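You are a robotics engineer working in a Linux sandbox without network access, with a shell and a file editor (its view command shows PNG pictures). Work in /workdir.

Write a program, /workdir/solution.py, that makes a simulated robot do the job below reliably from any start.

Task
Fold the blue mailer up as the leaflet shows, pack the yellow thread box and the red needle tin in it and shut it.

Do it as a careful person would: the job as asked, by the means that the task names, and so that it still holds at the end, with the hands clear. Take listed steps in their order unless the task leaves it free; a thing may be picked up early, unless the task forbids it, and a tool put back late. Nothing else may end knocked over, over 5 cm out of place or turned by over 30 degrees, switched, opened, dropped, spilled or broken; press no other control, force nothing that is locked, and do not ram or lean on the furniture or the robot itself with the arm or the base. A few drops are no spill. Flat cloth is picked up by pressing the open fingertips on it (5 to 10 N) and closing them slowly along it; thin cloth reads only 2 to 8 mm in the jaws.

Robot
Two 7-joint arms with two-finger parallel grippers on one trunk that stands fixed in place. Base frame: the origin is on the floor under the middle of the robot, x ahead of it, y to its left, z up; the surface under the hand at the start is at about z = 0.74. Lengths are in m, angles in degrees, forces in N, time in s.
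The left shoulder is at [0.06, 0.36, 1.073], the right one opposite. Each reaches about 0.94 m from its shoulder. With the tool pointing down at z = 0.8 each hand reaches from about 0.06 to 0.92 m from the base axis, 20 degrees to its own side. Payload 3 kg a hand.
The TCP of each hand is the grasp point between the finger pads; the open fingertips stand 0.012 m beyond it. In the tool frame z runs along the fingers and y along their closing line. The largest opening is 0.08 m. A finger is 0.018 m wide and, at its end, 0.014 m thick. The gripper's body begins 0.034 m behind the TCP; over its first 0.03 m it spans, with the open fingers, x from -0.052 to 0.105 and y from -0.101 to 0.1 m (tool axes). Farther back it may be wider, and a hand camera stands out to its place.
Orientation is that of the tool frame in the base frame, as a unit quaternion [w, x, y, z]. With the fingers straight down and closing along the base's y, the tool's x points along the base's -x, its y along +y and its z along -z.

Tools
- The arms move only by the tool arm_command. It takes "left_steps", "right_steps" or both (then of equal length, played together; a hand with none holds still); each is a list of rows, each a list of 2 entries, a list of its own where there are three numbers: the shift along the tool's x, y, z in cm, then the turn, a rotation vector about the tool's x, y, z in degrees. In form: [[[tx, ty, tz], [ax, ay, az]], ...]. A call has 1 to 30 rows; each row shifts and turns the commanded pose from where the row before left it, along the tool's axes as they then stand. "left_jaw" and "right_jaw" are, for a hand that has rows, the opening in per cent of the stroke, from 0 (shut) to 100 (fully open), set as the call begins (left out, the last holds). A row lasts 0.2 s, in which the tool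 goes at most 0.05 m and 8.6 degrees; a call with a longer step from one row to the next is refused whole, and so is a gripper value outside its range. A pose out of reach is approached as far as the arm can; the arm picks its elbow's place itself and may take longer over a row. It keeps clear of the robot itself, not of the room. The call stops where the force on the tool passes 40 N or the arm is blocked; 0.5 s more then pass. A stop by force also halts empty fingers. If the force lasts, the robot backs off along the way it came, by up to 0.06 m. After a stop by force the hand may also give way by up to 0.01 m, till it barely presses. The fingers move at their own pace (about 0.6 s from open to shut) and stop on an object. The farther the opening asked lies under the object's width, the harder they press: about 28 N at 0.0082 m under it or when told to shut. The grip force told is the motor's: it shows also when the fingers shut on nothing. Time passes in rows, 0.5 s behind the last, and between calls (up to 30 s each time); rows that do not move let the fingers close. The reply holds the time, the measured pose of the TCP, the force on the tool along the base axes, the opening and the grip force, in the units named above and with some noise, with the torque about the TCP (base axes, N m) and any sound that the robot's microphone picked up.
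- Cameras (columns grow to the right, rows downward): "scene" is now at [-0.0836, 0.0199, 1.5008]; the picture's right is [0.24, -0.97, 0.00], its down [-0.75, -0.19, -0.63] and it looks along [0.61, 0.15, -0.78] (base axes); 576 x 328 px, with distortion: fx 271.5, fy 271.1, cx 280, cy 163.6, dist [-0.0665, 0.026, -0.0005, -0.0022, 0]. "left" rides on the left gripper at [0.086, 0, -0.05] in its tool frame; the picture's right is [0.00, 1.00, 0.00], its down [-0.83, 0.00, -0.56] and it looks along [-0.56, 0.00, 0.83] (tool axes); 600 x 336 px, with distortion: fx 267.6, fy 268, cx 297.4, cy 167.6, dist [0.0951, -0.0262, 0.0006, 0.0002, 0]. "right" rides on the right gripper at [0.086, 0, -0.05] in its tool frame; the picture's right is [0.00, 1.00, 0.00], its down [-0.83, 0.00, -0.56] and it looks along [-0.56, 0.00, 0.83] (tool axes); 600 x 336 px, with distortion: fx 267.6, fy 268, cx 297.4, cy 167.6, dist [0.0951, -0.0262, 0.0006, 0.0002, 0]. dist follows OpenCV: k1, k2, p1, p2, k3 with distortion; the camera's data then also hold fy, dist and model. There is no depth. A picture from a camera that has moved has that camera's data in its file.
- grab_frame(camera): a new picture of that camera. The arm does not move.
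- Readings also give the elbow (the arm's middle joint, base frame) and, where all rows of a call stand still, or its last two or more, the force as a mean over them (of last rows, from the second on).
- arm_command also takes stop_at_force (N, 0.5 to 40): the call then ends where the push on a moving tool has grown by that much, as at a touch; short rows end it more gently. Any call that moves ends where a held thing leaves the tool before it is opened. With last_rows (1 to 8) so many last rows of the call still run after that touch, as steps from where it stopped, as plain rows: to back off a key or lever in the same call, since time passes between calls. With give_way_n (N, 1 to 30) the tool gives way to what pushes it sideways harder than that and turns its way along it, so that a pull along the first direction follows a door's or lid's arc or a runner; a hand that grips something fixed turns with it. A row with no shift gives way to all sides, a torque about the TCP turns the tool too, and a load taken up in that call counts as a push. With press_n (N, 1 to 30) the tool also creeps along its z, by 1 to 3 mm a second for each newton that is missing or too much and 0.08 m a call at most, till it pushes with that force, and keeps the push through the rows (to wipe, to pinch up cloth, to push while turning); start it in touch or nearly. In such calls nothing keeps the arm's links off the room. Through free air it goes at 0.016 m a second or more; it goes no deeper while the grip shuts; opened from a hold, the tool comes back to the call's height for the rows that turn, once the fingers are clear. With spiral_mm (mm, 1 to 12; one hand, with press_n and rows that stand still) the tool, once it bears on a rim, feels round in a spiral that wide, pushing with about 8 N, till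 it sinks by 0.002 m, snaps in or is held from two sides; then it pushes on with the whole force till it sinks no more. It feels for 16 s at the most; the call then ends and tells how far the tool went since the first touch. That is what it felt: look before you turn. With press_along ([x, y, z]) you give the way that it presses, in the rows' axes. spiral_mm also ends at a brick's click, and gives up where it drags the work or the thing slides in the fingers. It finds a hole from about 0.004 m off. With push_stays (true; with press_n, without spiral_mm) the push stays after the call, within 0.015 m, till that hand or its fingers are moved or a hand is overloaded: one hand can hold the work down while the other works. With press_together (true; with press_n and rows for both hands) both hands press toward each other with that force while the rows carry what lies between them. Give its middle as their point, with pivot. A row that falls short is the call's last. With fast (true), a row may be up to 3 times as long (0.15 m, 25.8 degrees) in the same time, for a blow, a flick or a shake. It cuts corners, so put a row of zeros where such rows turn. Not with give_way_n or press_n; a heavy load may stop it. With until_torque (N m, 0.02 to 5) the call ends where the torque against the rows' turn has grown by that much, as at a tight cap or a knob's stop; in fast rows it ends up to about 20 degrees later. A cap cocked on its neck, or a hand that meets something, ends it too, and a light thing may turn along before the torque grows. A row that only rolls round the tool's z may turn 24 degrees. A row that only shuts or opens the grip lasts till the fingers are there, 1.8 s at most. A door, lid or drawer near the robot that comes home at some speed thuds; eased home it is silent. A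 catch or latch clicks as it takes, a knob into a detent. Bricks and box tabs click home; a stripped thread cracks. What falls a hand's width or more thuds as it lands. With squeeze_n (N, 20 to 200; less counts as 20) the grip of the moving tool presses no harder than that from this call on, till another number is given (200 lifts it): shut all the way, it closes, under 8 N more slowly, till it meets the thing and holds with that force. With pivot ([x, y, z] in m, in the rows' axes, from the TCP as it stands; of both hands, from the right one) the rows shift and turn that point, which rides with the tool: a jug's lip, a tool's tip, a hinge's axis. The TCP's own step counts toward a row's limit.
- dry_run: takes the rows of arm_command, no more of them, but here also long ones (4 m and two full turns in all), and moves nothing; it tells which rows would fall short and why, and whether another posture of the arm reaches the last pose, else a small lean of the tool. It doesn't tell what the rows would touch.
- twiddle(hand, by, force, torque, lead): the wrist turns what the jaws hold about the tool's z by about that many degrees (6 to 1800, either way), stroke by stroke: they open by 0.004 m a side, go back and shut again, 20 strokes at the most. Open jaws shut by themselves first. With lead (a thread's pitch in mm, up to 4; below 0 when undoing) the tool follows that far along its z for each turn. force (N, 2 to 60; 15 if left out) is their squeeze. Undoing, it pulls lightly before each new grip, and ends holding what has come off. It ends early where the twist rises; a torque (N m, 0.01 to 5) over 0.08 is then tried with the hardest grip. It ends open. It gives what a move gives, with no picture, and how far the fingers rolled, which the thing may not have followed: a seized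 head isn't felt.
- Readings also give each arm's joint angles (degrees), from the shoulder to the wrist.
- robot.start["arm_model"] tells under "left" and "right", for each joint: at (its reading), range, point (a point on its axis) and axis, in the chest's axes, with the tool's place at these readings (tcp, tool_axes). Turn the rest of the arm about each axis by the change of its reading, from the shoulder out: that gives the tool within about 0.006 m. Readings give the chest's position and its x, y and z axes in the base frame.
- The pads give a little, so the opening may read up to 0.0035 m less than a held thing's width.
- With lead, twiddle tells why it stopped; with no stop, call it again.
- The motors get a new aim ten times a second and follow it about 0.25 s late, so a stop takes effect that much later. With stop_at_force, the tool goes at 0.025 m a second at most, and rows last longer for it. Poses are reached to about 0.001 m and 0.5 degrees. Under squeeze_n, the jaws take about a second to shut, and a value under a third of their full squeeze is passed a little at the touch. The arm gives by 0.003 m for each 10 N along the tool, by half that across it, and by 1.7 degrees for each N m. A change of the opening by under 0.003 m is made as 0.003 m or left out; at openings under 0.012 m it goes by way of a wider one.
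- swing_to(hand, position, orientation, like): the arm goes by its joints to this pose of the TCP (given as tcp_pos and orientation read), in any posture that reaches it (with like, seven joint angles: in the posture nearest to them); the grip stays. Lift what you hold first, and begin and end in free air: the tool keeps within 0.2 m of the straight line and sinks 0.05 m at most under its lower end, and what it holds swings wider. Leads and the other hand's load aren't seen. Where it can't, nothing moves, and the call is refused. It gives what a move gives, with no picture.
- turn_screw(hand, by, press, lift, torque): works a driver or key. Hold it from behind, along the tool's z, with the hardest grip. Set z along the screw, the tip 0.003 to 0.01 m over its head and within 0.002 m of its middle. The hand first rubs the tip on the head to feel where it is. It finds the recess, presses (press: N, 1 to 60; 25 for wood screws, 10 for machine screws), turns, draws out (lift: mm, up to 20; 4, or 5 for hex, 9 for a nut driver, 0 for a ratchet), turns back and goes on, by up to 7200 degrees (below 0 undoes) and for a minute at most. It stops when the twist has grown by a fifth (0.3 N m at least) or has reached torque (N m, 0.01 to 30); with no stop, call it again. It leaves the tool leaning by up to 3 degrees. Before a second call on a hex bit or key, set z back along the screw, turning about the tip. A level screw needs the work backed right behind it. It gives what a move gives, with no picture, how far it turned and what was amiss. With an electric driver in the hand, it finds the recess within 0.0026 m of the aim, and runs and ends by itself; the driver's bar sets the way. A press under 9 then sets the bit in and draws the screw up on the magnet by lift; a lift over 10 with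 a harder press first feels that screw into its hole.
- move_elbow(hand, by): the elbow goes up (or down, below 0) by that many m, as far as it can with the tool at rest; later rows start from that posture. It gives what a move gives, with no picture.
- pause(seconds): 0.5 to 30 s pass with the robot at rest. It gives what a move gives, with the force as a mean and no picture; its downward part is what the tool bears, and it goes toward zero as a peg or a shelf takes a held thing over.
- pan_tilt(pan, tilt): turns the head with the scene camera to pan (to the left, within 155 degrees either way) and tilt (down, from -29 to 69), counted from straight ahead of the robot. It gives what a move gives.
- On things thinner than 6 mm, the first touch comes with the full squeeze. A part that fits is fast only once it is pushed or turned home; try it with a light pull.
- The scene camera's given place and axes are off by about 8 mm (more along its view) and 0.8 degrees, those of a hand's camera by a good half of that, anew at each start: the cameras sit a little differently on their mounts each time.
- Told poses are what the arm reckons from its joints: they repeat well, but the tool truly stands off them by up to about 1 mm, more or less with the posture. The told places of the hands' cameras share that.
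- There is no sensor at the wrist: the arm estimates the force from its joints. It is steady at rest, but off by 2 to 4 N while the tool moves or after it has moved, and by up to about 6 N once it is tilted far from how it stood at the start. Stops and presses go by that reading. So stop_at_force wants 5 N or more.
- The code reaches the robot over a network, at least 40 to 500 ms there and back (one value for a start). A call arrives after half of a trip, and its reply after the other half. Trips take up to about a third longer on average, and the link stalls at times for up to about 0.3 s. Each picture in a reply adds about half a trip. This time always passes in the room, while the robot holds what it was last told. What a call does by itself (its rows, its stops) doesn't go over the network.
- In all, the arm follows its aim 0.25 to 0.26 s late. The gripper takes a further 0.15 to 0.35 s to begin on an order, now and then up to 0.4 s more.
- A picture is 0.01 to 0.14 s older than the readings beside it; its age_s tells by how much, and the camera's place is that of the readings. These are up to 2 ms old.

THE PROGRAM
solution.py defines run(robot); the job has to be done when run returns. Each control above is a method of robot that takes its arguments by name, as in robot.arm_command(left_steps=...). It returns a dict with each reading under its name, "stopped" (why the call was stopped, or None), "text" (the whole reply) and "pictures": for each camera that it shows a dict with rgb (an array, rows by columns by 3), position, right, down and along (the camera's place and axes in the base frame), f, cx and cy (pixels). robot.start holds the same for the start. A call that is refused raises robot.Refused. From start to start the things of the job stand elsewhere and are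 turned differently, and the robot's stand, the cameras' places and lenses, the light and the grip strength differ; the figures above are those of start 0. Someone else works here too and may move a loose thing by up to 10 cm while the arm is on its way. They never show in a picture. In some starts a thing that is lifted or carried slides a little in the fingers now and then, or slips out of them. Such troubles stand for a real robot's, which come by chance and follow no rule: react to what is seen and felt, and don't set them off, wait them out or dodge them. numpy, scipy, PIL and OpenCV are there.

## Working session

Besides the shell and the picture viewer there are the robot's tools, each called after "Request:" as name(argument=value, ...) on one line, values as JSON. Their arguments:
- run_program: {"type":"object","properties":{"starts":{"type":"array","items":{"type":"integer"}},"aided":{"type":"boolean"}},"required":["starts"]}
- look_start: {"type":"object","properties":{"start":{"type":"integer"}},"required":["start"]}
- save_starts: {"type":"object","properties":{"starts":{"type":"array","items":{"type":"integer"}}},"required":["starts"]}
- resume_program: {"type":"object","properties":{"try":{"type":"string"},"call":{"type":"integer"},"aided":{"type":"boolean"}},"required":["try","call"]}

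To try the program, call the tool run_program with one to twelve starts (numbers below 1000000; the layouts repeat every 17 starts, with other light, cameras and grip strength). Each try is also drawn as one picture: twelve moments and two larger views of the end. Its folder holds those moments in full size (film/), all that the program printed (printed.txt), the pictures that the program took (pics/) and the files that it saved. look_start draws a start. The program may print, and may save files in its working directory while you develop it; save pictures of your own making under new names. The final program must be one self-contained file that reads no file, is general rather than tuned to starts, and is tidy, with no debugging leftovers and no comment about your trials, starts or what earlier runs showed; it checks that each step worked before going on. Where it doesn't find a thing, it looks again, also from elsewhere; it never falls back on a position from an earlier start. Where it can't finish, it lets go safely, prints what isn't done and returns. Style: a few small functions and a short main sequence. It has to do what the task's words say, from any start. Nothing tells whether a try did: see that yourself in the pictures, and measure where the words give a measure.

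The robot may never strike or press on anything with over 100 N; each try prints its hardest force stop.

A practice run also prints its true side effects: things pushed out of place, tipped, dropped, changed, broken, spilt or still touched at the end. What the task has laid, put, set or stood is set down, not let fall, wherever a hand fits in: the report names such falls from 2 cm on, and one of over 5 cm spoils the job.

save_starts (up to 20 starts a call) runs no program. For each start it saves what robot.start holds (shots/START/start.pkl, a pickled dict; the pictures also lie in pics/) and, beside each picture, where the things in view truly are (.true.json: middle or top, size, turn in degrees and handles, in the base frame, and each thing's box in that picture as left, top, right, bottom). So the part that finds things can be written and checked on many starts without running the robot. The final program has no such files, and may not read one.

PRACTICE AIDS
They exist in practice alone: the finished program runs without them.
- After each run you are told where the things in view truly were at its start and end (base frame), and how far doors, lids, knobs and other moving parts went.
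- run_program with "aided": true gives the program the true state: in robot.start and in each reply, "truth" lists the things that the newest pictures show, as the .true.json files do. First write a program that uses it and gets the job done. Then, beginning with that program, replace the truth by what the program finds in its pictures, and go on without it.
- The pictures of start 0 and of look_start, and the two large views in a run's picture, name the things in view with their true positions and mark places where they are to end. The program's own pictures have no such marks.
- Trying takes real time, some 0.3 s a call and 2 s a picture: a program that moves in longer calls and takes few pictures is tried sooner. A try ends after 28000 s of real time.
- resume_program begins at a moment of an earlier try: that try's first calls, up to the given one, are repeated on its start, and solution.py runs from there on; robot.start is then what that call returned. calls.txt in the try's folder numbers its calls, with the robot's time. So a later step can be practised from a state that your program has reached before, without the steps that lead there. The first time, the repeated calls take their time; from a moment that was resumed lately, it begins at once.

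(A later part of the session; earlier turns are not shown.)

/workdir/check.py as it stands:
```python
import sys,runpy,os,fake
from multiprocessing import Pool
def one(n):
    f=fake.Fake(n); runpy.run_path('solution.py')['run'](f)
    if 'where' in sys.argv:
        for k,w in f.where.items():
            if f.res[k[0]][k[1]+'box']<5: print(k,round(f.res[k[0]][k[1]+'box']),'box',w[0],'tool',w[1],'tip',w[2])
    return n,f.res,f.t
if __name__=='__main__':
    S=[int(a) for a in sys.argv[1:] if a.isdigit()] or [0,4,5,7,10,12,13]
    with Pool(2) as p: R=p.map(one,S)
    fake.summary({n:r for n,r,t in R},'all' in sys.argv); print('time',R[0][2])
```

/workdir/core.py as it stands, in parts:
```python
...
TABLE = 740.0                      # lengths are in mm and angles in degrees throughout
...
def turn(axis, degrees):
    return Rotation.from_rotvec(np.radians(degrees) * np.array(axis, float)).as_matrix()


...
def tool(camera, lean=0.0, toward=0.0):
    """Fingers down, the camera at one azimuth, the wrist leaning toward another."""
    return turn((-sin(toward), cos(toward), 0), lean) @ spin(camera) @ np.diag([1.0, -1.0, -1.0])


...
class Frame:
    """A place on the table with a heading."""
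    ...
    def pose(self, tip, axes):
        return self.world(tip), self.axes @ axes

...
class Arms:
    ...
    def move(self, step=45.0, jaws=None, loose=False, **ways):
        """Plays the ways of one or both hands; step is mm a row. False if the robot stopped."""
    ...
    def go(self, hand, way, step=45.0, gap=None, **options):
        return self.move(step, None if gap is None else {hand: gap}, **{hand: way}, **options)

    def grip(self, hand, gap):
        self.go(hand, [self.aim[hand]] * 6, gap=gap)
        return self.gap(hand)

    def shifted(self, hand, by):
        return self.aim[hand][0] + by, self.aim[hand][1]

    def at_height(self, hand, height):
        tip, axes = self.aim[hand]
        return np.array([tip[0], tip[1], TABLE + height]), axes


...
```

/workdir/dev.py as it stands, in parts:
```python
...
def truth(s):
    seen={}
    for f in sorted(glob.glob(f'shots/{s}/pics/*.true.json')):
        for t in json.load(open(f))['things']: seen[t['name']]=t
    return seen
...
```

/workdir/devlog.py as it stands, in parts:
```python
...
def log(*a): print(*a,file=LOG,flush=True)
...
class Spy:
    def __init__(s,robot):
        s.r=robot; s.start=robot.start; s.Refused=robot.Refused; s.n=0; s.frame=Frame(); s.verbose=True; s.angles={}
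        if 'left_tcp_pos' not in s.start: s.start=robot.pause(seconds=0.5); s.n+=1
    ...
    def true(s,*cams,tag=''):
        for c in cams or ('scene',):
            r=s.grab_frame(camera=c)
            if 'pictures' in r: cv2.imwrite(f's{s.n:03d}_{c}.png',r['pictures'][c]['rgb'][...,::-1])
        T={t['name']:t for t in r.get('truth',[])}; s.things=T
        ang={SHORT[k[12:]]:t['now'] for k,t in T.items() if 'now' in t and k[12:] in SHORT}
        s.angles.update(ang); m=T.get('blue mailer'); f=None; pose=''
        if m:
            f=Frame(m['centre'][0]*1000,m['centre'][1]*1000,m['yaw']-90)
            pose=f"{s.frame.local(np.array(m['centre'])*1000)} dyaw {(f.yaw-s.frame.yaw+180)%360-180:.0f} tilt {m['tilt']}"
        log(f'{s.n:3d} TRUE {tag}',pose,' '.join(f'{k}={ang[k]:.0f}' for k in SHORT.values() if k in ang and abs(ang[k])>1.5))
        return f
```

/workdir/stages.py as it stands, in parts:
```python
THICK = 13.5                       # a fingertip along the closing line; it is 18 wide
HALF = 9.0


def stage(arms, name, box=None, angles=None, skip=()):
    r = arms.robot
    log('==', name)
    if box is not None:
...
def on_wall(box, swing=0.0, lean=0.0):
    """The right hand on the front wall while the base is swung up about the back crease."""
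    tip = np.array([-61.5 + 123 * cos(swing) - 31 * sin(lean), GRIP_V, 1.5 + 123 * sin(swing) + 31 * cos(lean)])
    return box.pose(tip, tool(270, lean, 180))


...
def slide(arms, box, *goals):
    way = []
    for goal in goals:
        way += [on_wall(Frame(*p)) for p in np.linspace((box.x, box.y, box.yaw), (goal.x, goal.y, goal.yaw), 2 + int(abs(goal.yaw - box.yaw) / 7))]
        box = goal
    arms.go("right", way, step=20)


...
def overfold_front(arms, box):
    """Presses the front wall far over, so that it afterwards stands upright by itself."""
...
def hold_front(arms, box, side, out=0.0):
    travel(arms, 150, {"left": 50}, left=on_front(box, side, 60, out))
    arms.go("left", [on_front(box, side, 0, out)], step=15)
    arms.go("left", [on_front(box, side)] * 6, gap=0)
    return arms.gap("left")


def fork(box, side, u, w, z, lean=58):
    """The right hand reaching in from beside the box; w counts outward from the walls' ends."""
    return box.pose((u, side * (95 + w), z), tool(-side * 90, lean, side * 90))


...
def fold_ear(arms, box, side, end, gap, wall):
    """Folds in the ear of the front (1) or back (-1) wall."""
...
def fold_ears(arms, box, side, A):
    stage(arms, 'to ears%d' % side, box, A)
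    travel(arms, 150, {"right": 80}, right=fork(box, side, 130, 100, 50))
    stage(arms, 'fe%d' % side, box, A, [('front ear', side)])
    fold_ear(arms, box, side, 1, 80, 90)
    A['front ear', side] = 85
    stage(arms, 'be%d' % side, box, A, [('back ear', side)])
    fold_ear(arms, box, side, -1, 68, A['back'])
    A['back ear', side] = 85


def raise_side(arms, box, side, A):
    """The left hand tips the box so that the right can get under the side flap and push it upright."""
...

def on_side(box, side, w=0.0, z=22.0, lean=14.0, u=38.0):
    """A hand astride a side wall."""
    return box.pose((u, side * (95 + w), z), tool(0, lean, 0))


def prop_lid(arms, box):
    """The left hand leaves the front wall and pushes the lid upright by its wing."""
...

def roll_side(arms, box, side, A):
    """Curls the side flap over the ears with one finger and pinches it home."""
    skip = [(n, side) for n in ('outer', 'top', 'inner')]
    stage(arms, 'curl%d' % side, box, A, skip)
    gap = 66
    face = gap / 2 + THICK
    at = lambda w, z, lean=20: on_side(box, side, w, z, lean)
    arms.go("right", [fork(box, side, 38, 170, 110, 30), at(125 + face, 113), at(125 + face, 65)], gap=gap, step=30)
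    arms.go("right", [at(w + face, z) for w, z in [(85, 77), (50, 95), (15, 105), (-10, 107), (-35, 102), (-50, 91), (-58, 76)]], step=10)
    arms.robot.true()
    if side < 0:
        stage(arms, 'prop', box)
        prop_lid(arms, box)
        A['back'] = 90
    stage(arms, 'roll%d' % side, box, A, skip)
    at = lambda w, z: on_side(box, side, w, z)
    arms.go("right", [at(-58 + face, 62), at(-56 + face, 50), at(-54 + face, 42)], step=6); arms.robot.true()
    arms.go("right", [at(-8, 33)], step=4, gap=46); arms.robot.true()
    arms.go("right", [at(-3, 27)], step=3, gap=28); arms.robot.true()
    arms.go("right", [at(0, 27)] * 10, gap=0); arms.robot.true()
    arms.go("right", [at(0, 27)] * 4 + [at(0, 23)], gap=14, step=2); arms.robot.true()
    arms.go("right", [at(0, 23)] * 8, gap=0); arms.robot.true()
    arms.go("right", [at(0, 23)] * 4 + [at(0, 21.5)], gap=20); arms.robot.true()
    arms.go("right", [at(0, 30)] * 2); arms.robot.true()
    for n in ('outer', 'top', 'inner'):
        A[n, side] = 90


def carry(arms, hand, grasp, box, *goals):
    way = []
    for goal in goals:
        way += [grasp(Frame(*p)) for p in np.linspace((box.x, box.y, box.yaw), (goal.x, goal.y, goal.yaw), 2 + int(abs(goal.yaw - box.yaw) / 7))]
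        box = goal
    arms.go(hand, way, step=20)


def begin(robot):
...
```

```bash
cd /workdir && cat > exp.py <<'EOF'


def attempt(arms, *a, **k):
    try:
        arms.go(*a, **k)
    except Trouble:
        pass
    arms.robot.true()


def experiment(robot):
    robot, arms, look, box, L = begin(robot)
    side = -1
    stage(arms, 'pinch', box)
    tip, axes = arms.aim['right']
    at = lambda w, z, roll=0: (np.r_[tip[:2] + w * side * box.axes[:2, 1], TABLE + z], turn(box.axes[:, 0], -side * roll) @ axes)
    attempt(arms, "right", [at(3, 27)] * 8, gap=0)
    attempt(arms, "right", [at(3, 33)], step=2)
    attempt(arms, "right", [at(3, 39)], step=2)
    attempt(arms, "right", [at(3, 39, 5)], step=2)
    attempt(arms, "right", [at(3, 27)], step=2)
    attempt(arms, "right", [at(3, 27)] * 5 + [at(3, 19)], gap=13, step=2)
    attempt(arms, "right", [at(3, 19)] * 8, gap=0)
    attempt(arms, "right", [at(3, 19)] * 5, gap=13)
    attempt(arms, "right", [at(3, 15)], step=1)
    attempt(arms, "right", [at(3, 30)], step=5)
    log(set(l.split(':')[0] for l in arms.heard.split('\n')))
    arms.grip('right', 50)
    arms.go('right', [box.pose((20, -40, 90), tool(0, 14, 0))]); robot.true('right')
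EOF
cat core.py devlog.py stages.py exp.py > solution.py
```

```text
(no output)
```

Request:
resume_program(try="042_start8", call=105, aided=true)

```text
start 8: the program ran to its end; ended at 246 s after 24 calls; force stops 0; side effects: mend box lid is still touched; picture: runs/044_start8/film.png
truly, at the start (base frame, m): blue mailer middle [0.589, -0.159, 0.741], turned 85.0 degrees; yellow thread box middle [0.545, 0.286, 0.754], turned 113.0 degrees; blue mailer inside top [0.585, -0.159, 0.743], turned 85.0 degrees; red needle tin middle [0.626, 0.325, 0.753], turned 120.0 degrees; mailer leaflet middle [0.328, 0.241, 0.873], turned 93.0 degrees; blue mailer front wall middle [0.681, -0.166, 0.741], turned to 0.0 degrees (shut 90.0, open 0.0); blue mailer back wall middle [0.496, -0.152, 0.741], turned to -0.0 degrees (shut 90.0, open 0.0); blue mailer left outer wall middle [0.578, -0.289, 0.741], turned to 0.0 degrees (shut 90.0, open 0.0); blue mailer left front ear middle [0.67, -0.288, 0.741], turned to -0.0 degrees (shut 90.0, open 0.0); blue mailer right outer wall middle [0.599, -0.029, 0.741], turned to 0.0 degrees (shut 90.0, open 0.0); blue mailer left wall top middle [0.576, -0.323, 0.741], turned to 0.0 degrees (shut 90.0, open 0.0); blue mailer left back ear middle [0.488, -0.274, 0.741], turned to 0.0 degrees (shut 90.0, open 0.0); posting tray middle [0.586, 0.305, 0.746], turned 116.0 degrees; blue mailer right front ear middle [0.69, -0.044, 0.741], turned to -0.0 degrees (shut 90.0, open 0.0); blue mailer right back ear middle [0.507, -0.03, 0.741], turned to 0.0 degrees (shut 90.0, open 0.0); blue mailer right wall top middle [0.602, 0.005, 0.741], turned to 0.0 degrees (shut 90.0, open 0.0)
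truly, at the end (base frame, m): blue mailer middle [0.531, -0.136, 0.741], turned 86.0 degrees; yellow thread box middle [0.545, 0.286, 0.754], turned 113.0 degrees; blue mailer inside top [0.527, -0.136, 0.743], turned 86.0 degrees; red needle tin middle [0.626, 0.325, 0.753], turned 120.0 degrees; blue mailer right lid wing middle [0.479, -0.022, 0.865], turned to 1.2 degrees (shut 90.0, open 0.0); blue mailer left wall top middle [0.525, -0.231, 0.805], turned to 85.6 degrees (shut 90.0, open 0.0); blue mailer left inner wall middle [0.525, -0.227, 0.774], turned to 93.8 degrees (shut 90.0, open 0.0); blue mailer left front ear middle [0.56, -0.233, 0.773], turned to 89.5 degrees (shut 90.0, open 0.0); blue mailer left outer wall middle [0.525, -0.234, 0.773], turned to 89.6 degrees (shut 90.0, open 0.0); blue mailer left back ear middle [0.491, -0.229, 0.772], turned to 89.5 degrees (shut 90.0, open 0.0); blue mailer left lid wing middle [0.464, -0.242, 0.865], turned to 0.2 degrees (shut 90.0, open 0.0); blue mailer front wall middle [0.594, -0.14, 0.773], turned to 88.0 degrees (shut 90.0, open 0.0); blue mailer lid middle [0.471, -0.132, 0.864], turned to 1.5 degrees (shut 90.0, open 0.0); blue mailer tuck flap middle [0.472, -0.132, 0.952], turned to -1.4 degrees (shut 90.0, open 0.0); blue mailer back wall middle [0.47, -0.132, 0.773], turned to 89.7 degrees (shut 90.0, open 0.0); blue mailer right back ear middle [0.478, -0.01, 0.772], turned to 0.0 degrees (shut 90.0, open 0.0)
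truly, parts that move: blue mailer front wall turns from 90 (shut) to 0 (open) degrees: 0 at the start, 0 to 88 on the way, 88 at the end; blue mailer back wall turns from 90 (shut) to 0 (open) degrees: -0 at the start, -0 to 91.2 on the way, 89.7 at the end; blue mailer left outer wall turns from 90 (shut) to 0 (open) degrees: 0 at the start, 0 to 90.4 on the way, 89.6 at the end; blue mailer left front ear turns from 90 (shut) to 0 (open) degrees: -0 at the start, -0 to 90 on the way, 89.5 at the end; blue mailer right outer wall turns from 90 (shut) to 0 (open) degrees: 0 at the start, 0 to 0 on the way, 0 at the end; blue mailer left wall top turns from 90 (shut) to 0 (open) degrees: 0 at the start, 0 to 99.4 on the way, 85.6 at the end; blue mailer left back ear turns from 90 (shut) to 0 (open) degrees: 0 at the start, 0 to 90 on the way, 89.5 at the end; blue mailer right front ear turns from 90 (shut) to 0 (open) degrees: -0 at the start, -7.6 to -0 on the way, -7.6 at the end
```

```bash
cd /workdir && cat $(ls -d runs/* | tail -1)/log.txt
```

```text
  1 TRUE look [ 530. -154.    1.] dyaw -6 tilt 0 F=88 B=89 Tuck=-2 fe-=90 be-=90 O-=90 T-=99 I-=54 W+=2
== pinch
  2  221s R 42.3,-90.3,27.6 f1,1,3 g21.0 
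  3 TRUE  [0. 0. 1.] dyaw 0 tilt 0 F=88 B=89 fe-=90 be-=90 O-=89 T-=91 I-=73
  4  223s R 41.6,-90.5,33.1 f2,-0,-1 g18.0 
  5 TRUE  [-1.  -0.1  4. ] dyaw 1 tilt 1 F=88 B=90 Tuck=-2 fe-=90 be-=90 O-=89 T-=82 I-=85
  6  226s R 42.5,-89.6,37.9 f2,1,-4 g9.7 
  7 TRUE  [-0.4  4.   7. ] dyaw 2 tilt 4 F=87 B=91 Lid=4 Tuck=-3 fe-=90 be-=90 O-=90 T-=71 I-=109 W+=2
  8  227s R 42.1,-89.9,38.2 f2,1,-3 g9.6 
  9 TRUE  [-1.5  4.9 12. ] dyaw 2 tilt 5 F=87 Lid=6 Tuck=-2 fe-=90 fe+=-8 be-=90 O-=90 T-=69 I-=111 W+=4
 10  230s R 43.2,-90.3,28.6 f4,1,3 g9.5 
 11 TRUE  [-4.4  3.6  4. ] dyaw 3 tilt 1 F=87 B=91 Tuck=-6 fe-=90 be-=90 O-=90 T-=73 I-=107 W+=6
 12  233s R 42.8,-89.9,23.5 f-1,-0,13 g13.8 heard=click, click 
 13 TRUE  [1.5 5.2 2. ] dyaw -1 tilt 0 F=88 B=89 Tuck=-2 fe-=90 be-=90 O-=90 T-=81 I-=98
 14  236s R 43.1,-89.9,23.4 f-0,-1,13 g10.3 
 15 TRUE  [1.4 6.2 2. ] dyaw -1 tilt 0 F=88 B=89 Tuck=-3 fe-=90 be-=90 O-=90 T-=82 I-=98
 16  239s R 43.2,-89.8,23.4 f2,0,2 g13.0 
 17 TRUE  [1.4 6.2 2. ] dyaw -1 tilt 0 F=88 B=89 Tuck=-2 fe-=90 be-=90 O-=90 T-=82 I-=97
 18  240s R 44.3,-89.1,22.5 f-2,1,20 g13.5 
 19 TRUE  [1.4 6.2 2. ] dyaw -1 tilt 0 F=88 B=89 Lid=-2 Tuck=-2 fe-=90 be-=90 O-=90 T-=86 I-=94
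 20  242s R 41.8,-90.3,28.7 f3,1,-2 g13.0 
 21 TRUE  [1.4 6.2 1. ] dyaw -2 tilt 0 F=88 B=89 fe-=90 be-=90 O-=90 T-=86 I-=94
{'right_finger_force', 'the right forearm leant on something, up to 4 N', 'chest position', 'left_finger_force', 'left_finger_gap', 'time_s', 'right_torque', 'left_elbow', 'right_tcp_pos', 'left_tcp_pos', 'right_orientation', 'right_joint angles', 'heard', 'left_wrist_force', 'right_wrist_force', 'chest axes', 'right_elbow', 'left_torque', 'left_mean force', 'right_mean force', 'left_orientation', 'head pan, tilt', 'right_finger_gap', 'left_joint angles', "right joints allow a turn about the tool's z of"}
 22  245s R 41.8,-90.2,28.7 f3,1,-1 g50.1 
 23  246s R 19.5,-41.1,88.9 f1,2,-2 g50.1 
 24 TRUE  [-0.9 18.   1. ] dyaw 2 tilt 0 F=88 B=90 fe-=90 be-=90 O-=90 T-=86 I-=94
```

```bash
cd /workdir && python3 - <<'EOF'
s=open('stages.py').read()
s=s.replace("fold_ear(arms, box, side, -1, 68, A['back'])","fold_ear(arms, box, side, -1, 56 + 31 / np.tan(np.radians(A['back'])), A['back'])")
old=s[s.index('    arms.go("right", [at(-58 + face, 62)'):s.index("    for n in ('outer', 'top', 'inner'):\n        A[n, side] = 90")]
new='''    arms.go("right", [at(-58 + face, 62), at(-56 + face, 50), at(-54 + face, 42)], step=6)
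    arms.go("right", [at(-8, 33)], step=4, gap=46)
    arms.go("right", [at(-3, 26)], step=3, gap=28); arms.robot.true()
    attempt(arms, [at(0, 26)] * 7 + [at(0, 40)], gap=0, step=2); arms.robot.true()
    attempt(arms, [at(0, 26)], step=3); arms.robot.true()
    attempt(arms, [at(0, 26)] * 5 + [at(0, 16)], gap=13, step=2); arms.robot.true()
    attempt(arms, [at(0, 30)], step=4); arms.robot.true()
'''
s=s.replace(old,new)
s=s.replace('def roll_side(','''def attempt(arms, way, **options):
    try:
        arms.go("right", way, **options)
    except Trouble:
        pass


def roll_side(''')
s=s.replace("def on_side(box, side, w=0.0, z=22.0, lean=14.0, u=38.0):","def on_side(box, side, w=0.0, z=22.0, lean=LEAN, u=U):")
s=s.replace("HALF = 9.0\n","HALF = 9.0\nimport os\nLEAN = float(os.environ.get('LEAN', 8))\nU = float(os.environ.get('U', 30))\nYAW = float(os.environ.get('YAW', -15))\n")
open('stages.py','w').write(s)
EOF
cat > exp.py <<'EOF'


def experiment(robot):
    robot, arms, look, box, L = begin(robot)
    fake = type(robot.r).__name__ == 'Fake'
    away = ((L[0] + 250, L[1] - 130, 1050), tool(120))
    if fake:
        box = Frame(690, L[1] - 390, 0)
        arms.move(left=[away], right=[on_wall(box)], jaws={'right': 3})
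    A = dict(front=90, back=68)
    stage(arms, 'drag', box)
    D = Frame(L[0] + 200, L[1] - 390, YAW)
    slide(arms, box, D)
    box = look(D)
    stage(arms, 'overfold', box, A, ['front'])
    overfold_front(arms, box)
    box = look(box)
    stage(arms, 'handover', box, A)
    log('gap', hold_front(arms, box, -1))
    box = look(box)
    fold_ears(arms, box, -1, A)
    raise_side(arms, box, -1, A)
    roll_side(arms, box, -1, A)
    stage(arms, 'turn', box)
    arms.go('left', [arms.shifted('left', (0, 0, 70)), away])
    box = look(box)
    arms.go('right', [on_side(box, -1, z=30)] * 6, gap=0)
    C = Frame(L[0] + 290, L[1] - 390, -180)
    carry(arms, 'right', lambda b: on_side(b, -1, z=30), box, Frame(L[0] + 240, L[1] - 400, YAW), C)
    arms.grip('right', 50)
    arms.go('right', [arms.at_height('right', 110), C.pose((90, 180, 150), tool(60))])
    box = look(C)
    stage(arms, 'hold2', box, A)
    log('gap', hold_front(arms, box, 1))
    box = look(box)
    A['back'] = 86
    fold_ears(arms, box, 1, A)
    raise_side(arms, box, 1, A)
    roll_side(arms, box, 1, A)
EOF
cat core.py devlog.py stages.py exp.py > solution.py; for y in -10 -20; do echo YAW $y; YAW=$y OMP_NUM_THREADS=1 python3 check.py 8 4 10 13 12 0; done
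```

```text
YAW -10
start         
drag          
overfold       Rerr=-3(s12) Rj4=28(s12)
handover       Lerr=-34(s13) Lj4=27(s4) Lleaf=-49(s4) Lbox=7(s0)
to ears-1     
fe-1           Rtab=8(s8) Rbox=8(s8)
be-1           Rtab=8(s8) Rbox=7(s8)
under-1        Lerr=-34(s13) Lj4=27(s4) Lleaf=-49(s4) Lbox=7(s0)
curl-1         hands=21(s8)
prop           Lerr=-26(s13) Lj4=27(s13) Lleaf=-47(s4) hands=21(s8)
roll-1         Rbox=-38(s12)
turn           hands=10(s10)
hold2          Lbox=6(s0)
to ears1      
fe1            Rtab=8(s8) Rbox=9(s8)
be1            Rtab=8(s8) Rbox=7(s8)
under1         Lerr=-26(s13) Lj4=30(s12) Lleaf=-30(s4) Lbox=-7(s8)
curl1          hands=21(s8)
roll1          Rbox=1(s0) hands=18(s10)
time 220.80000000000007
YAW -20
start         
drag          
overfold       Lleaf=22(s13) Rj4=41(s12)
handover       Lerr=-130(s13) Lj4=39(s13) Lleaf=-13(s4) Lbox=7(s8)
to ears-1     
fe-1           Rtab=8(s8) Rbox=8(s8)
be-1           Rtab=8(s8) Rbox=7(s8)
under-1        Lerr=-130(s13) Lj4=27(s13) Lleaf=-39(s10) Lbox=7(s8)
curl-1         hands=21(s8)
prop           Lerr=-48(s13) Lj4=30(s13) Lleaf=-39(s10) hands=21(s8)
roll-1         Rbox=-37(s13)
turn           Lerr=-13(s13) Lj4=32(s13) hands=8(s10)
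hold2          Lbox=6(s0)
to ears1      
fe1            Rtab=8(s8) Rbox=9(s8)
be1            Rtab=8(s8) Rbox=7(s8)
under1         Lerr=-26(s13) Lj4=30(s12) Lleaf=-30(s4) Lbox=-7(s8)
curl1          hands=21(s8)
roll1          Rbox=1(s0) hands=17(s10)
time 221.40000000000006
```

```bash
cd /workdir && YAW=-20 OMP_NUM_THREADS=1 python3 check.py 13 12 4 where | grep "^(" ; YAW=0 LEAN=14 U=40 OMP_NUM_THREADS=1 python3 check.py 13 12 4 where | grep "^(" ; cat model.py; python3 - <<'EOF'
import dev,numpy as np
for n in range(17):
    T=dev.truth(n); L=T.get('mailer leaflet',{'centre':[0,0,0],'yaw':0}); t=T.get('posting tray'); m=T['blue mailer']
    print(n,np.round(np.array(L['centre'][:2])*1000),L['yaw'],'tray',None if t is None else (np.round((np.array(t['centre'][:2])-L['centre'][:2])*1000),t['yaw'],t['size']),'mailer',np.round((np.array(m['centre'][:2])-L['centre'][:2])*1000),m['yaw']-90)
EOF
```

```text
('roll-1', 'R') -37 box [-62. -62. 240.] tool [-116.  -26. -207.] tip [ 30. -95.  16.]
('roll1', 'R') 1 box [57. 95. 62.] tool [ 13.   0. -42.] tip [30. 95. 16.]
('roll-1', 'R') -32 box [-62. -72. 235.] tool [-118.  -12. -207.] tip [ 30. -95.  16.]
('under1', 'L') -7 box [-72. -97. 148.] tool [ -10.   89. -105.] tip [ 46. -62.  68.]
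('roll1', 'R') 1 box [57. 95. 62.] tool [ 13.  -0. -42.] tip [30. 95. 16.]
('roll-1', 'R') -36 box [-62. -52. 240.] tool [-112.  -41. -207.] tip [ 30. -95.  16.]
('under1', 'L') -7 box [ -71. -111.  143.] tool [   6.   91. -105.] tip [ 46. -62.  68.]
('roll1', 'R') 1 box [57. 95. 62.] tool [ 13.   0. -42.] tip [30. 95. 16.]
('roll-1', 'R') -4 box [ 62. -95.  64.] tool [ 13.  -0. -42.] tip [ 40. -95.  16.]
('under1', 'L') -7 box [-72. -97. 148.] tool [ -10.   89. -105.] tip [ 46. -62.  68.]
('roll1', 'R') -3 box [62. 95. 64.] tool [ 13.   0. -42.] tip [40. 95. 16.]
('roll-1', 'R') -3 box [ 62. -85.  64.] tool [ 13.  -9. -42.] tip [ 40. -95.  16.]
('roll1', 'R') -4 box [62. 95. 64.] tool [ 13.   0. -42.] tip [40. 95. 16.]
('roll-1', 'R') -3 box [ 62. -95.  64.] tool [ 13.  -0. -42.] tip [ 40. -95.  16.]
('under1', 'L') -7 box [ -71. -111.  143.] tool [   6.   91. -105.] tip [ 46. -62.  68.]
('roll1', 'R') -4 box [62. 12. 64.] tool [ 13.  84. -42.] tip [40. 95. 16.]
"""Offline kinematic stand-in for the robot: IK, joint limits, clearances (dev only)."""
import numpy as np, pickle
from scipy.spatial.transform import Rotation as Rot
from scipy.spatial import cKDTree
def dh(a,d,al,th):
    ca,sa,ct,st=np.cos(al),np.sin(al),np.cos(th),np.sin(th)
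    return np.array([[ct,-st,0,a],[st*ca,ct*ca,-sa,-d*sa],[st*sa,ct*sa,ca,d*ca],[0,0,0,1]])
P=np.pi/2
DH=[(0,.333,0),(0,0,-P),(0,.316,P),(.0825,0,P),(-.0825,.384,-P),(0,0,P),(.088,0,P)]
LO=np.array([-164,-99,-164,6,-164,-33,-209.]);HI=np.array([164,99,164,174,164,179,119.])
def sgn(h): s=1 if h=='right' else -1; return np.array([s,1,s,-1,s,-1,s])
def frames(h,j):
    q=np.radians(np.array(j)*sgn(h)+[0,0,0,0,0,180,0])
    T=np.eye(4);T[:3,3]=[.06,.36 if h=='left' else -.36,.74];out=[]
    for (a,d,al),t in zip(DH,q): T=T@dh(a,d,al,t); out.append(T)
    out.append(T@dh(0,.207,0,np.pi)); return out
def ik(h,j,p,R,it=30):
    j=np.array(j,float)
    for _ in range(it):
        F=frames(h,j);T=F[-1]
        e=np.r_[p-T[:3,3],0.3*Rot.from_matrix(R@T[:3,:3].T).as_rotvec()]
        if np.linalg.norm(e)<2e-4: break
        J=np.array([np.r_[np.cross(f[:3,2],T[:3,3]-f[:3,3]),0.3*f[:3,2]]*s for f,s in zip(F[:7],sgn(h))]).T
        for k in range(2):
            dq=np.degrees(J.T@np.linalg.solve(J@J.T+1e-4*np.eye(6),e))
            bad=((j+dq>HI)|(j+dq<[-164,-99,-164,27,-164,-33,-209]))
            if not bad.any(): break
            J[:,bad]=0
        dq*=min(1,10/max(1e-9,abs(dq).max()))
        j=np.clip(j+dq,LO,HI)
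    return j,np.linalg.norm(e)
def line(a,b,r,n): return [(*(np.array(a)+(np.array(b)-a)*t),r) for t in np.linspace(0,1,n)]
LINKS={1:line([0,0,-.06],[0,0,.06],.065,3)+line([0,0,0],[0,-.2,0],.06,5),
 2:line([0,0,-.2],[0,0,-.06],.06,4)+line([.0825,0,0],[.0825,.06,0],.055,2),
 3:line([0,0,0],[0,0,.06],.055,2)+line([-.0825,.06,0],[-.0825,.12,0],.06,2),
 4:line([0,0,-.26],[0,0.02,-.2],.057,3)+line([0,.06,-.19],[0,.09,-.06],.035,6)+line([0,.05,0],[0,.08,0],.05,2),
 5:line([0,0,0],[0,0,.01],.05,1)+line([.088,-.01,0],[.088,.04,0],.047,3)+[(.044,0,0,.045)],
 6:line([0,0,.045],[0,0,.07],.044,2)}
def box(lo,hi,r):
    ax=[np.linspace(a+r,b-r,max(1,int(np.ceil((b-a-2*r)/(1.2*r)))+1)) for a,b in zip(lo,hi)]
    G=np.stack(np.meshgrid(*ax),-1).reshape(-1,3); return np.c_[G,np.full(len(G),r)]
BODY=np.vstack([box([-21,-101,-112],[21,101,-34],8),box([-52,-17,-83],[-20,17,-48],5),box([-20,-90,-150],[20,90,-110],15),
   [(93,0,-66,20)],line([25,0,-92],[80,0,-70],8,6)])/1000
def fingers(g):
    o=[]
    for s in (1,-1):
        for lo,hi in (([-9,0,-6],[9,14,12]),([-9,6,-16],[9,20,-6]),([-10,12,-34],[10,26,-16])):
            b=box(lo,hi,3); b[:,1]=s*(b[:,1]+g*500); o.append(b)
    return np.vstack(o)/1000
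def spheres(h,j,g):
    F=frames(h,j);parts={}
    tf=lambda T,S:np.c_[np.array(S)[:,:3]@T[:3,:3].T+T[:3,3],np.array(S)[:,3]]
    parts['arm']=np.vstack([tf(F[k],S) for k,S in LINKS.items()]);parts['body']=tf(F[7],BODY);parts['fing']=tf(F[7],fingers(g))
    return parts
def gap(A,B):
    d=np.linalg.norm(A[:,None,:3]-B[None,:,:3],axis=2)-A[:,3:]-B[:,3]; return d.min()
def leaflet_pts(c,yaw):
    t,y=np.meshgrid(np.linspace(0,1,30),np.linspace(-.21,.21,43))
    Q=np.stack([.096-.129*t,y,.265*t],-1).reshape(-1,3)
    return Q@Rot.from_euler('z',yaw-90,degrees=True).as_matrix().T+[c[0],c[1],.74]
def cloud_gap(tree,S): return (tree.query(S[:,:3])[0]-S[:,3]).min()
if __name__=='__main__':
    d=pickle.load(open('shots/0/start.pkl','rb'))
    for h in ('left','right'):
        T=frames(h,d[h+'_joint angles'])[-1]; print(T.round(3),d[h+'_tcp_pos'])
    print(frames('left',[10.9, 16.6, 13.0, 112.2, 69.3, 50.5, -114.1])[-1].round(3))
0 [344. 280.] 90.0 tray (array([244.,  86.]), 71.0, [0.15, 0.2, 0.013]) mailer [ 240. -395.] 33.0
1 [0 0] 0 tray (array([590., 250.]), -101.0, [0.15, 0.2, 0.013]) mailer [ 684. -203.] -18.0
2 [339. 238.] 92.0 tray (array([250.,  33.]), -64.0, [0.15, 0.2, 0.013]) mailer [ 311. -395.] 27.0
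3 [383. 193.] 90.0 tray (array([236.,  66.]), 3.0, [0.15, 0.2, 0.013]) mailer [ 283. -412.] -4.0
4 [372.  85.] 90.0 tray (array([250.,  97.]), -109.0, [0.15, 0.2, 0.013]) mailer [ 265. -399.] -21.0
5 [373. 285.] 92.0 tray (array([250.,  78.]), -50.0, [0.15, 0.2, 0.013]) mailer [ 317. -408.] -18.0
6 [322. 185.] 90.0 tray (array([230.,  84.]), 3.0, [0.15, 0.2, 0.013]) mailer [ 308. -396.] 1.0
7 [322.  85.] 90.0 tray (array([262.,  15.]), -93.0, [0.15, 0.2, 0.013]) mailer [ 306. -404.] 13.0
8 [328. 241.] 93.0 tray (array([258.,  64.]), 116.0, [0.15, 0.2, 0.013]) mailer [ 261. -400.] -5.0
9 [0 0] 0 tray (array([588., 261.]), -141.0, [0.15, 0.2, 0.013]) mailer [ 640. -213.] 11.0
10 [375.  81.] 87.0 tray (array([242.,  66.]), 84.0, [0.15, 0.2, 0.013]) mailer [ 262. -402.] 15.0
11 [336. 183.] 87.0 tray (array([247.,  76.]), 72.0, [0.15, 0.2, 0.013]) mailer [ 323. -387.] -3.0
12 [444. 178.] 89.0 tray None mailer [ 279. -390.] -17.0
13 [439. 125.] 91.0 tray (array([241.,  81.]), -160.0, [0.15, 0.2, 0.013]) mailer [ 248. -367.] 7.0
14 [367. 279.] 90.0 tray None mailer [ 287. -394.] 6.0
15 [341. 179.] 90.0 tray (array([236.,  15.]), 75.0, [0.15, 0.2, 0.013]) mailer [ 261. -376.] 9.0
16 [321. 229.] 91.0 tray (array([247.,  41.]), -4.0, [0.15, 0.2, 0.013]) mailer [ 285. -380.] -17.0
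```

```bash
cd /workdir && python3 - <<'EOF'
s=open('stages.py').read()
s=s.replace("import os\nLEAN = float(os.environ.get('LEAN', 8))\nU = float(os.environ.get('U', 30))\nYAW = float(os.environ.get('YAW', -15))\n","")
s=s.replace("lean=LEAN, u=U","lean=14.0, u=38.0")
a=s.index("def roll_side("); b=s.index("def carry(")
s=s[:a]+'''def curl_side(arms, box, side, A):
    """Curls the side flap over the ears with one finger."""
    stage(arms, 'curl%d' % side, box, A, [(n, side) for n in ('outer', 'top', 'inner')])
    at = lambda w, z: on_side(box, side, w + 46.5, z, 20)
    arms.go("right", [fork(box, side, 38, 170, 110, 30), at(125, 113), at(125, 65)], gap=66, step=30)
    arms.go("right", [at(w, z) for w, z in [(85, 77), (50, 95), (15, 105), (-10, 107), (-35, 102), (-50, 91), (-58, 76)]], step=10)
    arms.robot.true()
    if side < 0:
        stage(arms, 'prop', box)
        prop_lid(arms, box)


def roll_side(arms, box, side, A, away):
    A['back'] = 88
    stage(arms, 'roll%d' % side, box, A, [(n, side) for n in ('outer', 'top', 'inner')])
    at = lambda w, z: on_side(box, side, w, z)
    arms.go("right", [at(-11.5, 62), at(-9.5, 50), at(-7.5, 42)], step=6); arms.robot.true()
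    arms.grip('left', 80 if side < 0 else 40)
    arms.go('left', [arms.shifted('left', (0, 30, 70)), away])
    arms.go("right", [at(-8, 33)], step=4, gap=46)
    arms.go("right", [at(-3, 26.5)], step=3, gap=28); arms.robot.true()
    attempt(arms, [at(0, 26.5)] * 7 + [at(0, 40)], gap=0, step=2); arms.robot.true()
    attempt(arms, [at(0, 26.5)], step=3); arms.robot.true()
    attempt(arms, [at(0, 26.5)] * 5 + [at(0, 17)], gap=13, step=2); arms.robot.true()
    attempt(arms, [at(0, 30)], step=4); arms.robot.true()
    for n in ('outer', 'top', 'inner'):
        A[n, side] = 90


'''+s[b:]
open('stages.py','w').write(s)
EOF
cat > exp.py <<'EOF'


def experiment(robot):
    robot, arms, look, box, L = begin(robot)
    fake = type(robot.r).__name__ == 'Fake'
    away = ((L[0] + 250, L[1] - 130, 1050), tool(120))
    A = dict(front=90, back=68)
    box = Frame(525, -152, -1)
    roll_side(arms, box, -1, A, away)
    stage(arms, 'turn', box)
    arms.go('right', [on_side(box, -1, z=30)] * 6, gap=0)
    C = Frame(L[0] + 290, L[1] - 390, -180)
    carry(arms, 'right', lambda b: on_side(b, -1, z=30), box, Frame(L[0] + 240, L[1] - 400, 0), C)
    arms.grip('right', 50)
    arms.go('right', [arms.at_height('right', 110), C.pose((90, 180, 150), tool(60))])
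    box = look(C)
    stage(arms, 'hold2', box, A)
    log('gap', hold_front(arms, box, 1))
    box = look(box)
    A['back'] = 87
    fold_ears(arms, box, 1, A)
    raise_side(arms, box, 1, A)
    curl_side(arms, box, 1, A)
    roll_side(arms, box, 1, A, away)
    arms.grip('right', 50)
    arms.go('right', [arms.at_height('right', 110), box.pose((60, 180, 250), tool(180))])
    robot.true('scene', 'right')
EOF
cat core.py devlog.py stages.py exp.py > solution.py; sed -n '97,101p' runs/042_start8/calls.txt
```

```text
97 209.9 s arm_command
98 210.1 s grab_frame
99 213.4 s arm_command
100 213.5 s grab_frame
101 215.8 s arm_command
```

Request:
resume_program(try="042_start8", call=99, aided=true)

```text
start 8: the program ran to its end; ended at 255 s after 24 calls; force stops 1, the hardest at 68 N; side effects: none; picture: runs/045_start8/film.png
truly, at the start (base frame, m): blue mailer middle [0.589, -0.159, 0.741], turned 85.0 degrees; yellow thread box middle [0.545, 0.286, 0.754], turned 113.0 degrees; blue mailer inside top [0.585, -0.159, 0.743], turned 85.0 degrees; red needle tin middle [0.626, 0.325, 0.753], turned 120.0 degrees; mailer leaflet middle [0.328, 0.241, 0.873], turned 93.0 degrees; blue mailer front wall middle [0.681, -0.166, 0.741], turned to 0.0 degrees (shut 90.0, open 0.0); blue mailer back wall middle [0.496, -0.152, 0.741], turned to -0.0 degrees (shut 90.0, open 0.0); blue mailer left outer wall middle [0.578, -0.289, 0.741], turned to 0.0 degrees (shut 90.0, open 0.0); blue mailer left front ear middle [0.67, -0.288, 0.741], turned to -0.0 degrees (shut 90.0, open 0.0); blue mailer right outer wall middle [0.599, -0.029, 0.741], turned to 0.0 degrees (shut 90.0, open 0.0); blue mailer left wall top middle [0.576, -0.323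, 0.741], turned to 0.0 degrees (shut 90.0, open 0.0); blue mailer left back ear middle [0.488, -0.274, 0.741], turned to 0.0 degrees (shut 90.0, open 0.0); posting tray middle [0.586, 0.305, 0.746], turned 116.0 degrees; blue mailer right front ear middle [0.69, -0.044, 0.741], turned to -0.0 degrees (shut 90.0, open 0.0); blue mailer right back ear middle [0.507, -0.03, 0.741], turned to 0.0 degrees (shut 90.0, open 0.0); blue mailer right wall top middle [0.602, 0.005, 0.741], turned to 0.0 degrees (shut 90.0, open 0.0)
truly, at the end (base frame, m): blue mailer middle [0.622, -0.139, 0.741], turned -89.0 degrees; yellow thread box middle [0.545, 0.286, 0.754], turned 113.0 degrees; blue mailer inside top [0.626, -0.139, 0.743], turned -89.0 degrees; red needle tin middle [0.626, 0.325, 0.753], turned 120.0 degrees; blue mailer left front ear middle [0.584, -0.043, 0.774], turned to 85.4 degrees (shut 90.0, open 0.0); blue mailer front wall middle [0.558, -0.141, 0.773], turned to 85.7 degrees (shut 90.0, open 0.0); blue mailer left inner wall middle [0.62, -0.041, 0.805], turned to 69.2 degrees (shut 90.0, open 0.0); blue mailer left outer wall middle [0.62, -0.025, 0.769], turned to 58.9 degrees (shut 90.0, open 0.0); blue mailer left wall top middle [0.62, -0.01, 0.799], turned to 46.2 degrees (shut 90.0, open 0.0); blue mailer left back ear middle [0.658, -0.052, 0.774], turned to 106.6 degrees (shut 90.0, open 0.0); blue mailer back wall middle [0.686, -0.138, 0.773], turned to 85.2 degrees (shut 90.0, open 0.0); blue mailer right front ear middle [0.557, -0.263, 0.771], turned to -7.6 degrees (shut 90.0, open 0.0); blue mailer lid middle [0.693, -0.138, 0.864], turned to 1.3 degrees (shut 90.0, open 0.0); blue mailer right inner wall middle [0.626, -0.339, 0.742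], turned to 0.3 degrees (shut 90.0, open 0.0); blue mailer right wall top middle [0.625, -0.304, 0.742], turned to 0.4 degrees (shut 90.0, open 0.0); blue mailer right lid wing middle [0.695, -0.249, 0.865], turned to 0.0 degrees (shut 90.0, open 0.0)
truly, parts that move: blue mailer front wall turns from 90 (shut) to 0 (open) degrees: 0 at the start, 0 to 90.4 on the way, 85.7 at the end; blue mailer back wall turns from 90 (shut) to 0 (open) degrees: -0 at the start, -0 to 90.9 on the way, 85.2 at the end; blue mailer left outer wall turns from 90 (shut) to 0 (open) degrees: 0 at the start, 0 to 90.4 on the way, 58.9 at the end; blue mailer left front ear turns from 90 (shut) to 0 (open) degrees: -0 at the start, -0 to 140.4 on the way, 85.4 at the end; blue mailer right outer wall turns from 90 (shut) to 0 (open) degrees: 0 at the start, 0 to 0.8 on the way, 0.3 at the end; blue mailer left wall top turns from 90 (shut) to 0 (open) degrees: 0 at the start, 0 to 96.9 on the way, 46.2 at the end; blue mailer left back ear turns from 90 (shut) to 0 (open) degrees: 0 at the start, 0 to 151.1 on the way, 106.6 at the end; blue mailer right front ear turns from 90 (shut) to 0 (open) degrees: -0 at the start, -7.6 to -0 on the way, -7.6 at the end
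```

```bash
cd /workdir && cat $(ls -d runs/* | tail -1)/log.txt
```

```text
  1 TRUE look [ 527. -149.    1.] dyaw -3 tilt 0 F=88 B=91 Lid=3 fe-=90 be-=90 O-=90 T-=51 I-=36
== roll-1
  2  216s R 38.3,-87.6,42.1 f1,1,3 g66.1 
  3 TRUE  [1.9 3.  1. ] dyaw -3 tilt 0 F=88 B=91 Lid=2 fe-=90 be-=90 O-=90 T-=90 I-=36
  4  218s L -14.8,107.8,144.2 f-3,1,0 g80.0 
  5  220s L 48.4,264.2,310.5 f-0,-1,-1 g80.0 
  6  221s R 37.9,-87.4,32.9 f-0,0,4 g46.4 
  7  223s R 38.2,-92.4,26.3 f1,1,3 g28.2 
  8 TRUE  [ 1. -2.  1.] dyaw -4 tilt 0 F=88 B=86 fe-=90 fe+=-8 be-=90 O-=89 T-=97 I-=59
  9  227s R 37.5,-95.0,39.4 f0,1,-2 g9.9 
 10 TRUE  [-5.  -1.1  9. ] dyaw 0 tilt 2 F=88 B=83 fe-=90 fe+=-8 be-=90 O-=90 T-=70 I-=109
 11  229s R 37.7,-95.4,28.0 f1,1,6 g9.3 
 12 TRUE  [-5.  -0.1  1. ] dyaw 0 tilt 0 F=87 B=83 fe-=90 fe+=-8 be-=90 O-=90 T-=71 I-=109
 13  232s R 41.0,-95.0,24.4 f-1,-1,16 g13.3 
 14 TRUE  [-5.  -0.1  3. ] dyaw 0 tilt 2 F=87 B=83 fe-=90 fe+=-8 be-=90 O-=90 T-=70 I-=109
 15  234s R 38.2,-95.2,30.5 f1,1,-1 g13.3 
 16 TRUE  [-5.  -0.1  1. ] dyaw 0 tilt 0 F=87 B=83 fe-=90 fe+=-8 be-=90 O-=90 T-=70 I-=109
== turn
 17  236s R 38.1,-95.2,30.3 f1,1,-1 g9.2 
 18  243s R 39.9,92.9,30.5 f-1,-2,4 g9.2 
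 19  244s R 52.7,99.2,30.6 f0,-1,3 g9.2 
 20  247s R 53.0,98.1,29.0 f1,-0,1 g50.3 
 21  250s R 5.4,-176.6,149.9 f2,2,-0 g50.3 
 22 TRUE look [94.9  5.7  1. ] dyaw -179 tilt 0 F=87 B=80 fe+=-8 T-=50
== hold2
 23  253s L 60.9,-86.3,93.0 f0,-0,2 g49.9 
 24  255s L 58.7,-58.2,65.2 f-0,-0,4 g49.9 STOP row 5 (left hand): passed its limit at 68 N 
TROUBLE stopped in row 5 (left hand): the force on the tool passed its limit at 68 N (the readings are from after the stop); the commanded pose is now the measured one
```

```bash
cd /workdir && sed -i "s/{k}={ang\[k\]:.0f}/{k}={ang[k]:.{getattr(s,\"digits\",0)}f}/" devlog.py && cat > exp.py <<'EOF'


def experiment(robot):
    robot, arms, look, box, L = begin(robot)
    robot.digits = 1
    box = Frame(525, -152, -1); side = -1
    stage(arms, 'click', box)
    at = lambda w, z, u=38: on_side(box, side, w, z, u=u)
    robot.true()
    attempt(arms, [at(0, 26.5)] * 5 + [at(0, 19, 36)], gap=13, step=2); arms.robot.true()
    for k in range(3):
        attempt(arms, [at(0, 19, 36)] * 8, gap=0); arms.robot.true()
        attempt(arms, [at(0, 19, 36)] * 6, gap=13); arms.robot.true()
        if 'click' in arms.heard: break
    attempt(arms, [at(0, 15, 35)], step=1); arms.robot.true()
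    attempt(arms, [at(0, 30)], step=4); arms.robot.true()
EOF
cat core.py devlog.py stages.py exp.py > solution.py; sed -n '109,112p' runs/045_start8/calls.txt
```

```text
109 227.4 s grab_frame
110 229.2 s arm_command
111 229.3 s grab_frame
112 232.4 s arm_command
```

Request:
resume_program(try="045_start8", call=110, aided=true)

```text
start 8: the program crashed; ended at 229 s after 1 calls; force stops 0; side effects: mend box left side is still touched; mend box left inner is still touched; picture: runs/046_start8/film.png
truly, at the start (base frame, m): blue mailer middle [0.589, -0.159, 0.741], turned 85.0 degrees; yellow thread box middle [0.545, 0.286, 0.754], turned 113.0 degrees; blue mailer inside top [0.585, -0.159, 0.743], turned 85.0 degrees; red needle tin middle [0.626, 0.325, 0.753], turned 120.0 degrees; mailer leaflet middle [0.328, 0.241, 0.873], turned 93.0 degrees; blue mailer front wall middle [0.681, -0.166, 0.741], turned to 0.0 degrees (shut 90.0, open 0.0); blue mailer back wall middle [0.496, -0.152, 0.741], turned to -0.0 degrees (shut 90.0, open 0.0); blue mailer left outer wall middle [0.578, -0.289, 0.741], turned to 0.0 degrees (shut 90.0, open 0.0); blue mailer left front ear middle [0.67, -0.288, 0.741], turned to -0.0 degrees (shut 90.0, open 0.0); blue mailer right outer wall middle [0.599, -0.029, 0.741], turned to 0.0 degrees (shut 90.0, open 0.0); blue mailer left wall top middle [0.576, -0.323, 0.741], turned to 0.0 degrees (shut 90.0, open 0.0); blue mailer left back ear middle [0.488, -0.274, 0.741], turned to 0.0 degrees (shut 90.0, open 0.0); posting tray middle [0.586, 0.305, 0.746], turned 116.0 degrees; blue mailer right front ear middle [0.69, -0.044, 0.741], turned to -0.0 degrees (shut 90.0, open 0.0); blue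 mailer right back ear middle [0.507, -0.03, 0.741], turned to 0.0 degrees (shut 90.0, open 0.0); blue mailer right wall top middle [0.602, 0.005, 0.741], turned to 0.0 degrees (shut 90.0, open 0.0)
truly, at the end (base frame, m): blue mailer middle [0.52, -0.152, 0.741], turned 89.0 degrees; yellow thread box middle [0.545, 0.286, 0.754], turned 113.0 degrees; blue mailer inside top [0.516, -0.152, 0.743], turned 89.0 degrees; red needle tin middle [0.626, 0.325, 0.753], turned 120.0 degrees; blue mailer left front ear middle [0.554, -0.248, 0.773], turned to 89.6 degrees (shut 90.0, open 0.0); blue mailer left inner wall middle [0.518, -0.244, 0.776], turned to 108.7 degrees (shut 90.0, open 0.0); blue mailer left outer wall middle [0.518, -0.25, 0.773], turned to 90.1 degrees (shut 90.0, open 0.0); blue mailer left back ear middle [0.481, -0.246, 0.775], turned to 89.6 degrees (shut 90.0, open 0.0); blue mailer front wall middle [0.583, -0.153, 0.773], turned to 87.0 degrees (shut 90.0, open 0.0); blue mailer back wall middle [0.454, -0.151, 0.773], turned to 83.3 degrees (shut 90.0, open 0.0); blue mailer left lid wing middle [0.443, -0.261, 0.865], turned to 0.2 degrees (shut 90.0, open 0.0); blue mailer lid middle [0.444, -0.151, 0.864], turned to 0.7 degrees (shut 90.0, open 0.0); blue mailer right front ear middle [0.588, -0.031, 0.771], turned to -7.6 degrees (shut 90.0, open 0.0); blue mailer right outer wall middle [0.522, -0.022, 0.742], turned to 0.5 degrees (shut 90.0, open 0.0); blue mailer tuck flap middle [0.435, -0.151, 0.951], turned to 0.1 degrees (shut 90.0, open 0.0); blue mailer right back ear middle [0.456, -0.029, 0.771], turned to 0.0 degrees (shut 90.0, open 0.0)
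truly, parts that move: blue mailer front wall turns from 90 (shut) to 0 (open) degrees: 0 at the start, 0 to 88 on the way, 87 at the end; blue mailer back wall turns from 90 (shut) to 0 (open) degrees: -0 at the start, -0 to 90.9 on the way, 83.3 at the end; blue mailer left outer wall turns from 90 (shut) to 0 (open) degrees: 0 at the start, 0 to 90.1 on the way, 90.1 at the end; blue mailer left front ear turns from 90 (shut) to 0 (open) degrees: -0 at the start, -0 to 89.7 on the way, 89.6 at the end; blue mailer right outer wall turns from 90 (shut) to 0 (open) degrees: 0 at the start, 0 to 0.8 on the way, 0.5 at the end; blue mailer left wall top turns from 90 (shut) to 0 (open) degrees: 0 at the start, 0 to 96.9 on the way, 71.4 at the end; blue mailer left back ear turns from 90 (shut) to 0 (open) degrees: 0 at the start, 0 to 90.4 on the way, 89.6 at the end; blue mailer right front ear turns from 90 (shut) to 0 (open) degrees: -0 at the start, -7.6 to -0 on the way, -7.6 at the end
Traceback (most recent call last):
  File "solution.py", line 513, in run
    experiment(robot)
    ~~~~~~~~~~^^^^^^^
  File "solution.py", line 519, in experiment
    robot, arms, look, box, L = begin(robot)
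                                ~~~~~^^^^^^^
  File "solution.py", line 504, in begin
    box = look()
  File "solution.py", line 503, in look
    return robot.true(tag='look') or guess
           ~~~~~~~~~~^^^^^^^^^^^^
  File "solution.py", line 227, in true
    log(f'{s.n:3d} TRUE {tag}',pose,' '.join(f'{k}={ang[k]:.{getattr(s,"digits",0)}f}' for k in SHORT.values() if k in ang and abs(ang[k])>1.5))
                                    ~~~~~~~~^^^^^^^^^^^^^^^^^^^^^^^^^^^^^^^^^^^^^^^^^^^^^^^^^^^^^^^^^^^^^^^^^^^^^^^^^^^^^^^^^^^^^^^^^^^^^^^^^^^
  File "solution.py", line 227, in <genexpr>
    log(f'{s.n:3d} TRUE {tag}',pose,' '.join(f'{k}={ang[k]:.{getattr(s,"digits",0)}f}' for k in SHORT.values() if k in ang and abs(ang[k])>1.5))
                                                   ^^^^^^^^^^^^^^^^^^^^^^^^^^^^^^^^^^
ValueError: Invalid format specifier '.<function Spy.__getattr__.<locals>.call at 0x7fe28f8c2fc0>f' for object of type 'float'
```

```bash
cd /workdir && cat $(ls -d runs/* | tail -1)/log.txt
```

```text
(no output)
```

```bash
cd /workdir && sed -i 's/getattr(s,"digits",0)/s.digits/; s/s.verbose=True;/s.verbose=True; s.digits=0;/' devlog.py && cat core.py devlog.py stages.py exp.py > solution.py && OMP_NUM_THREADS=1 python3 check.py 8 | tail -1
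```

```text
time 43.599999999999994
```

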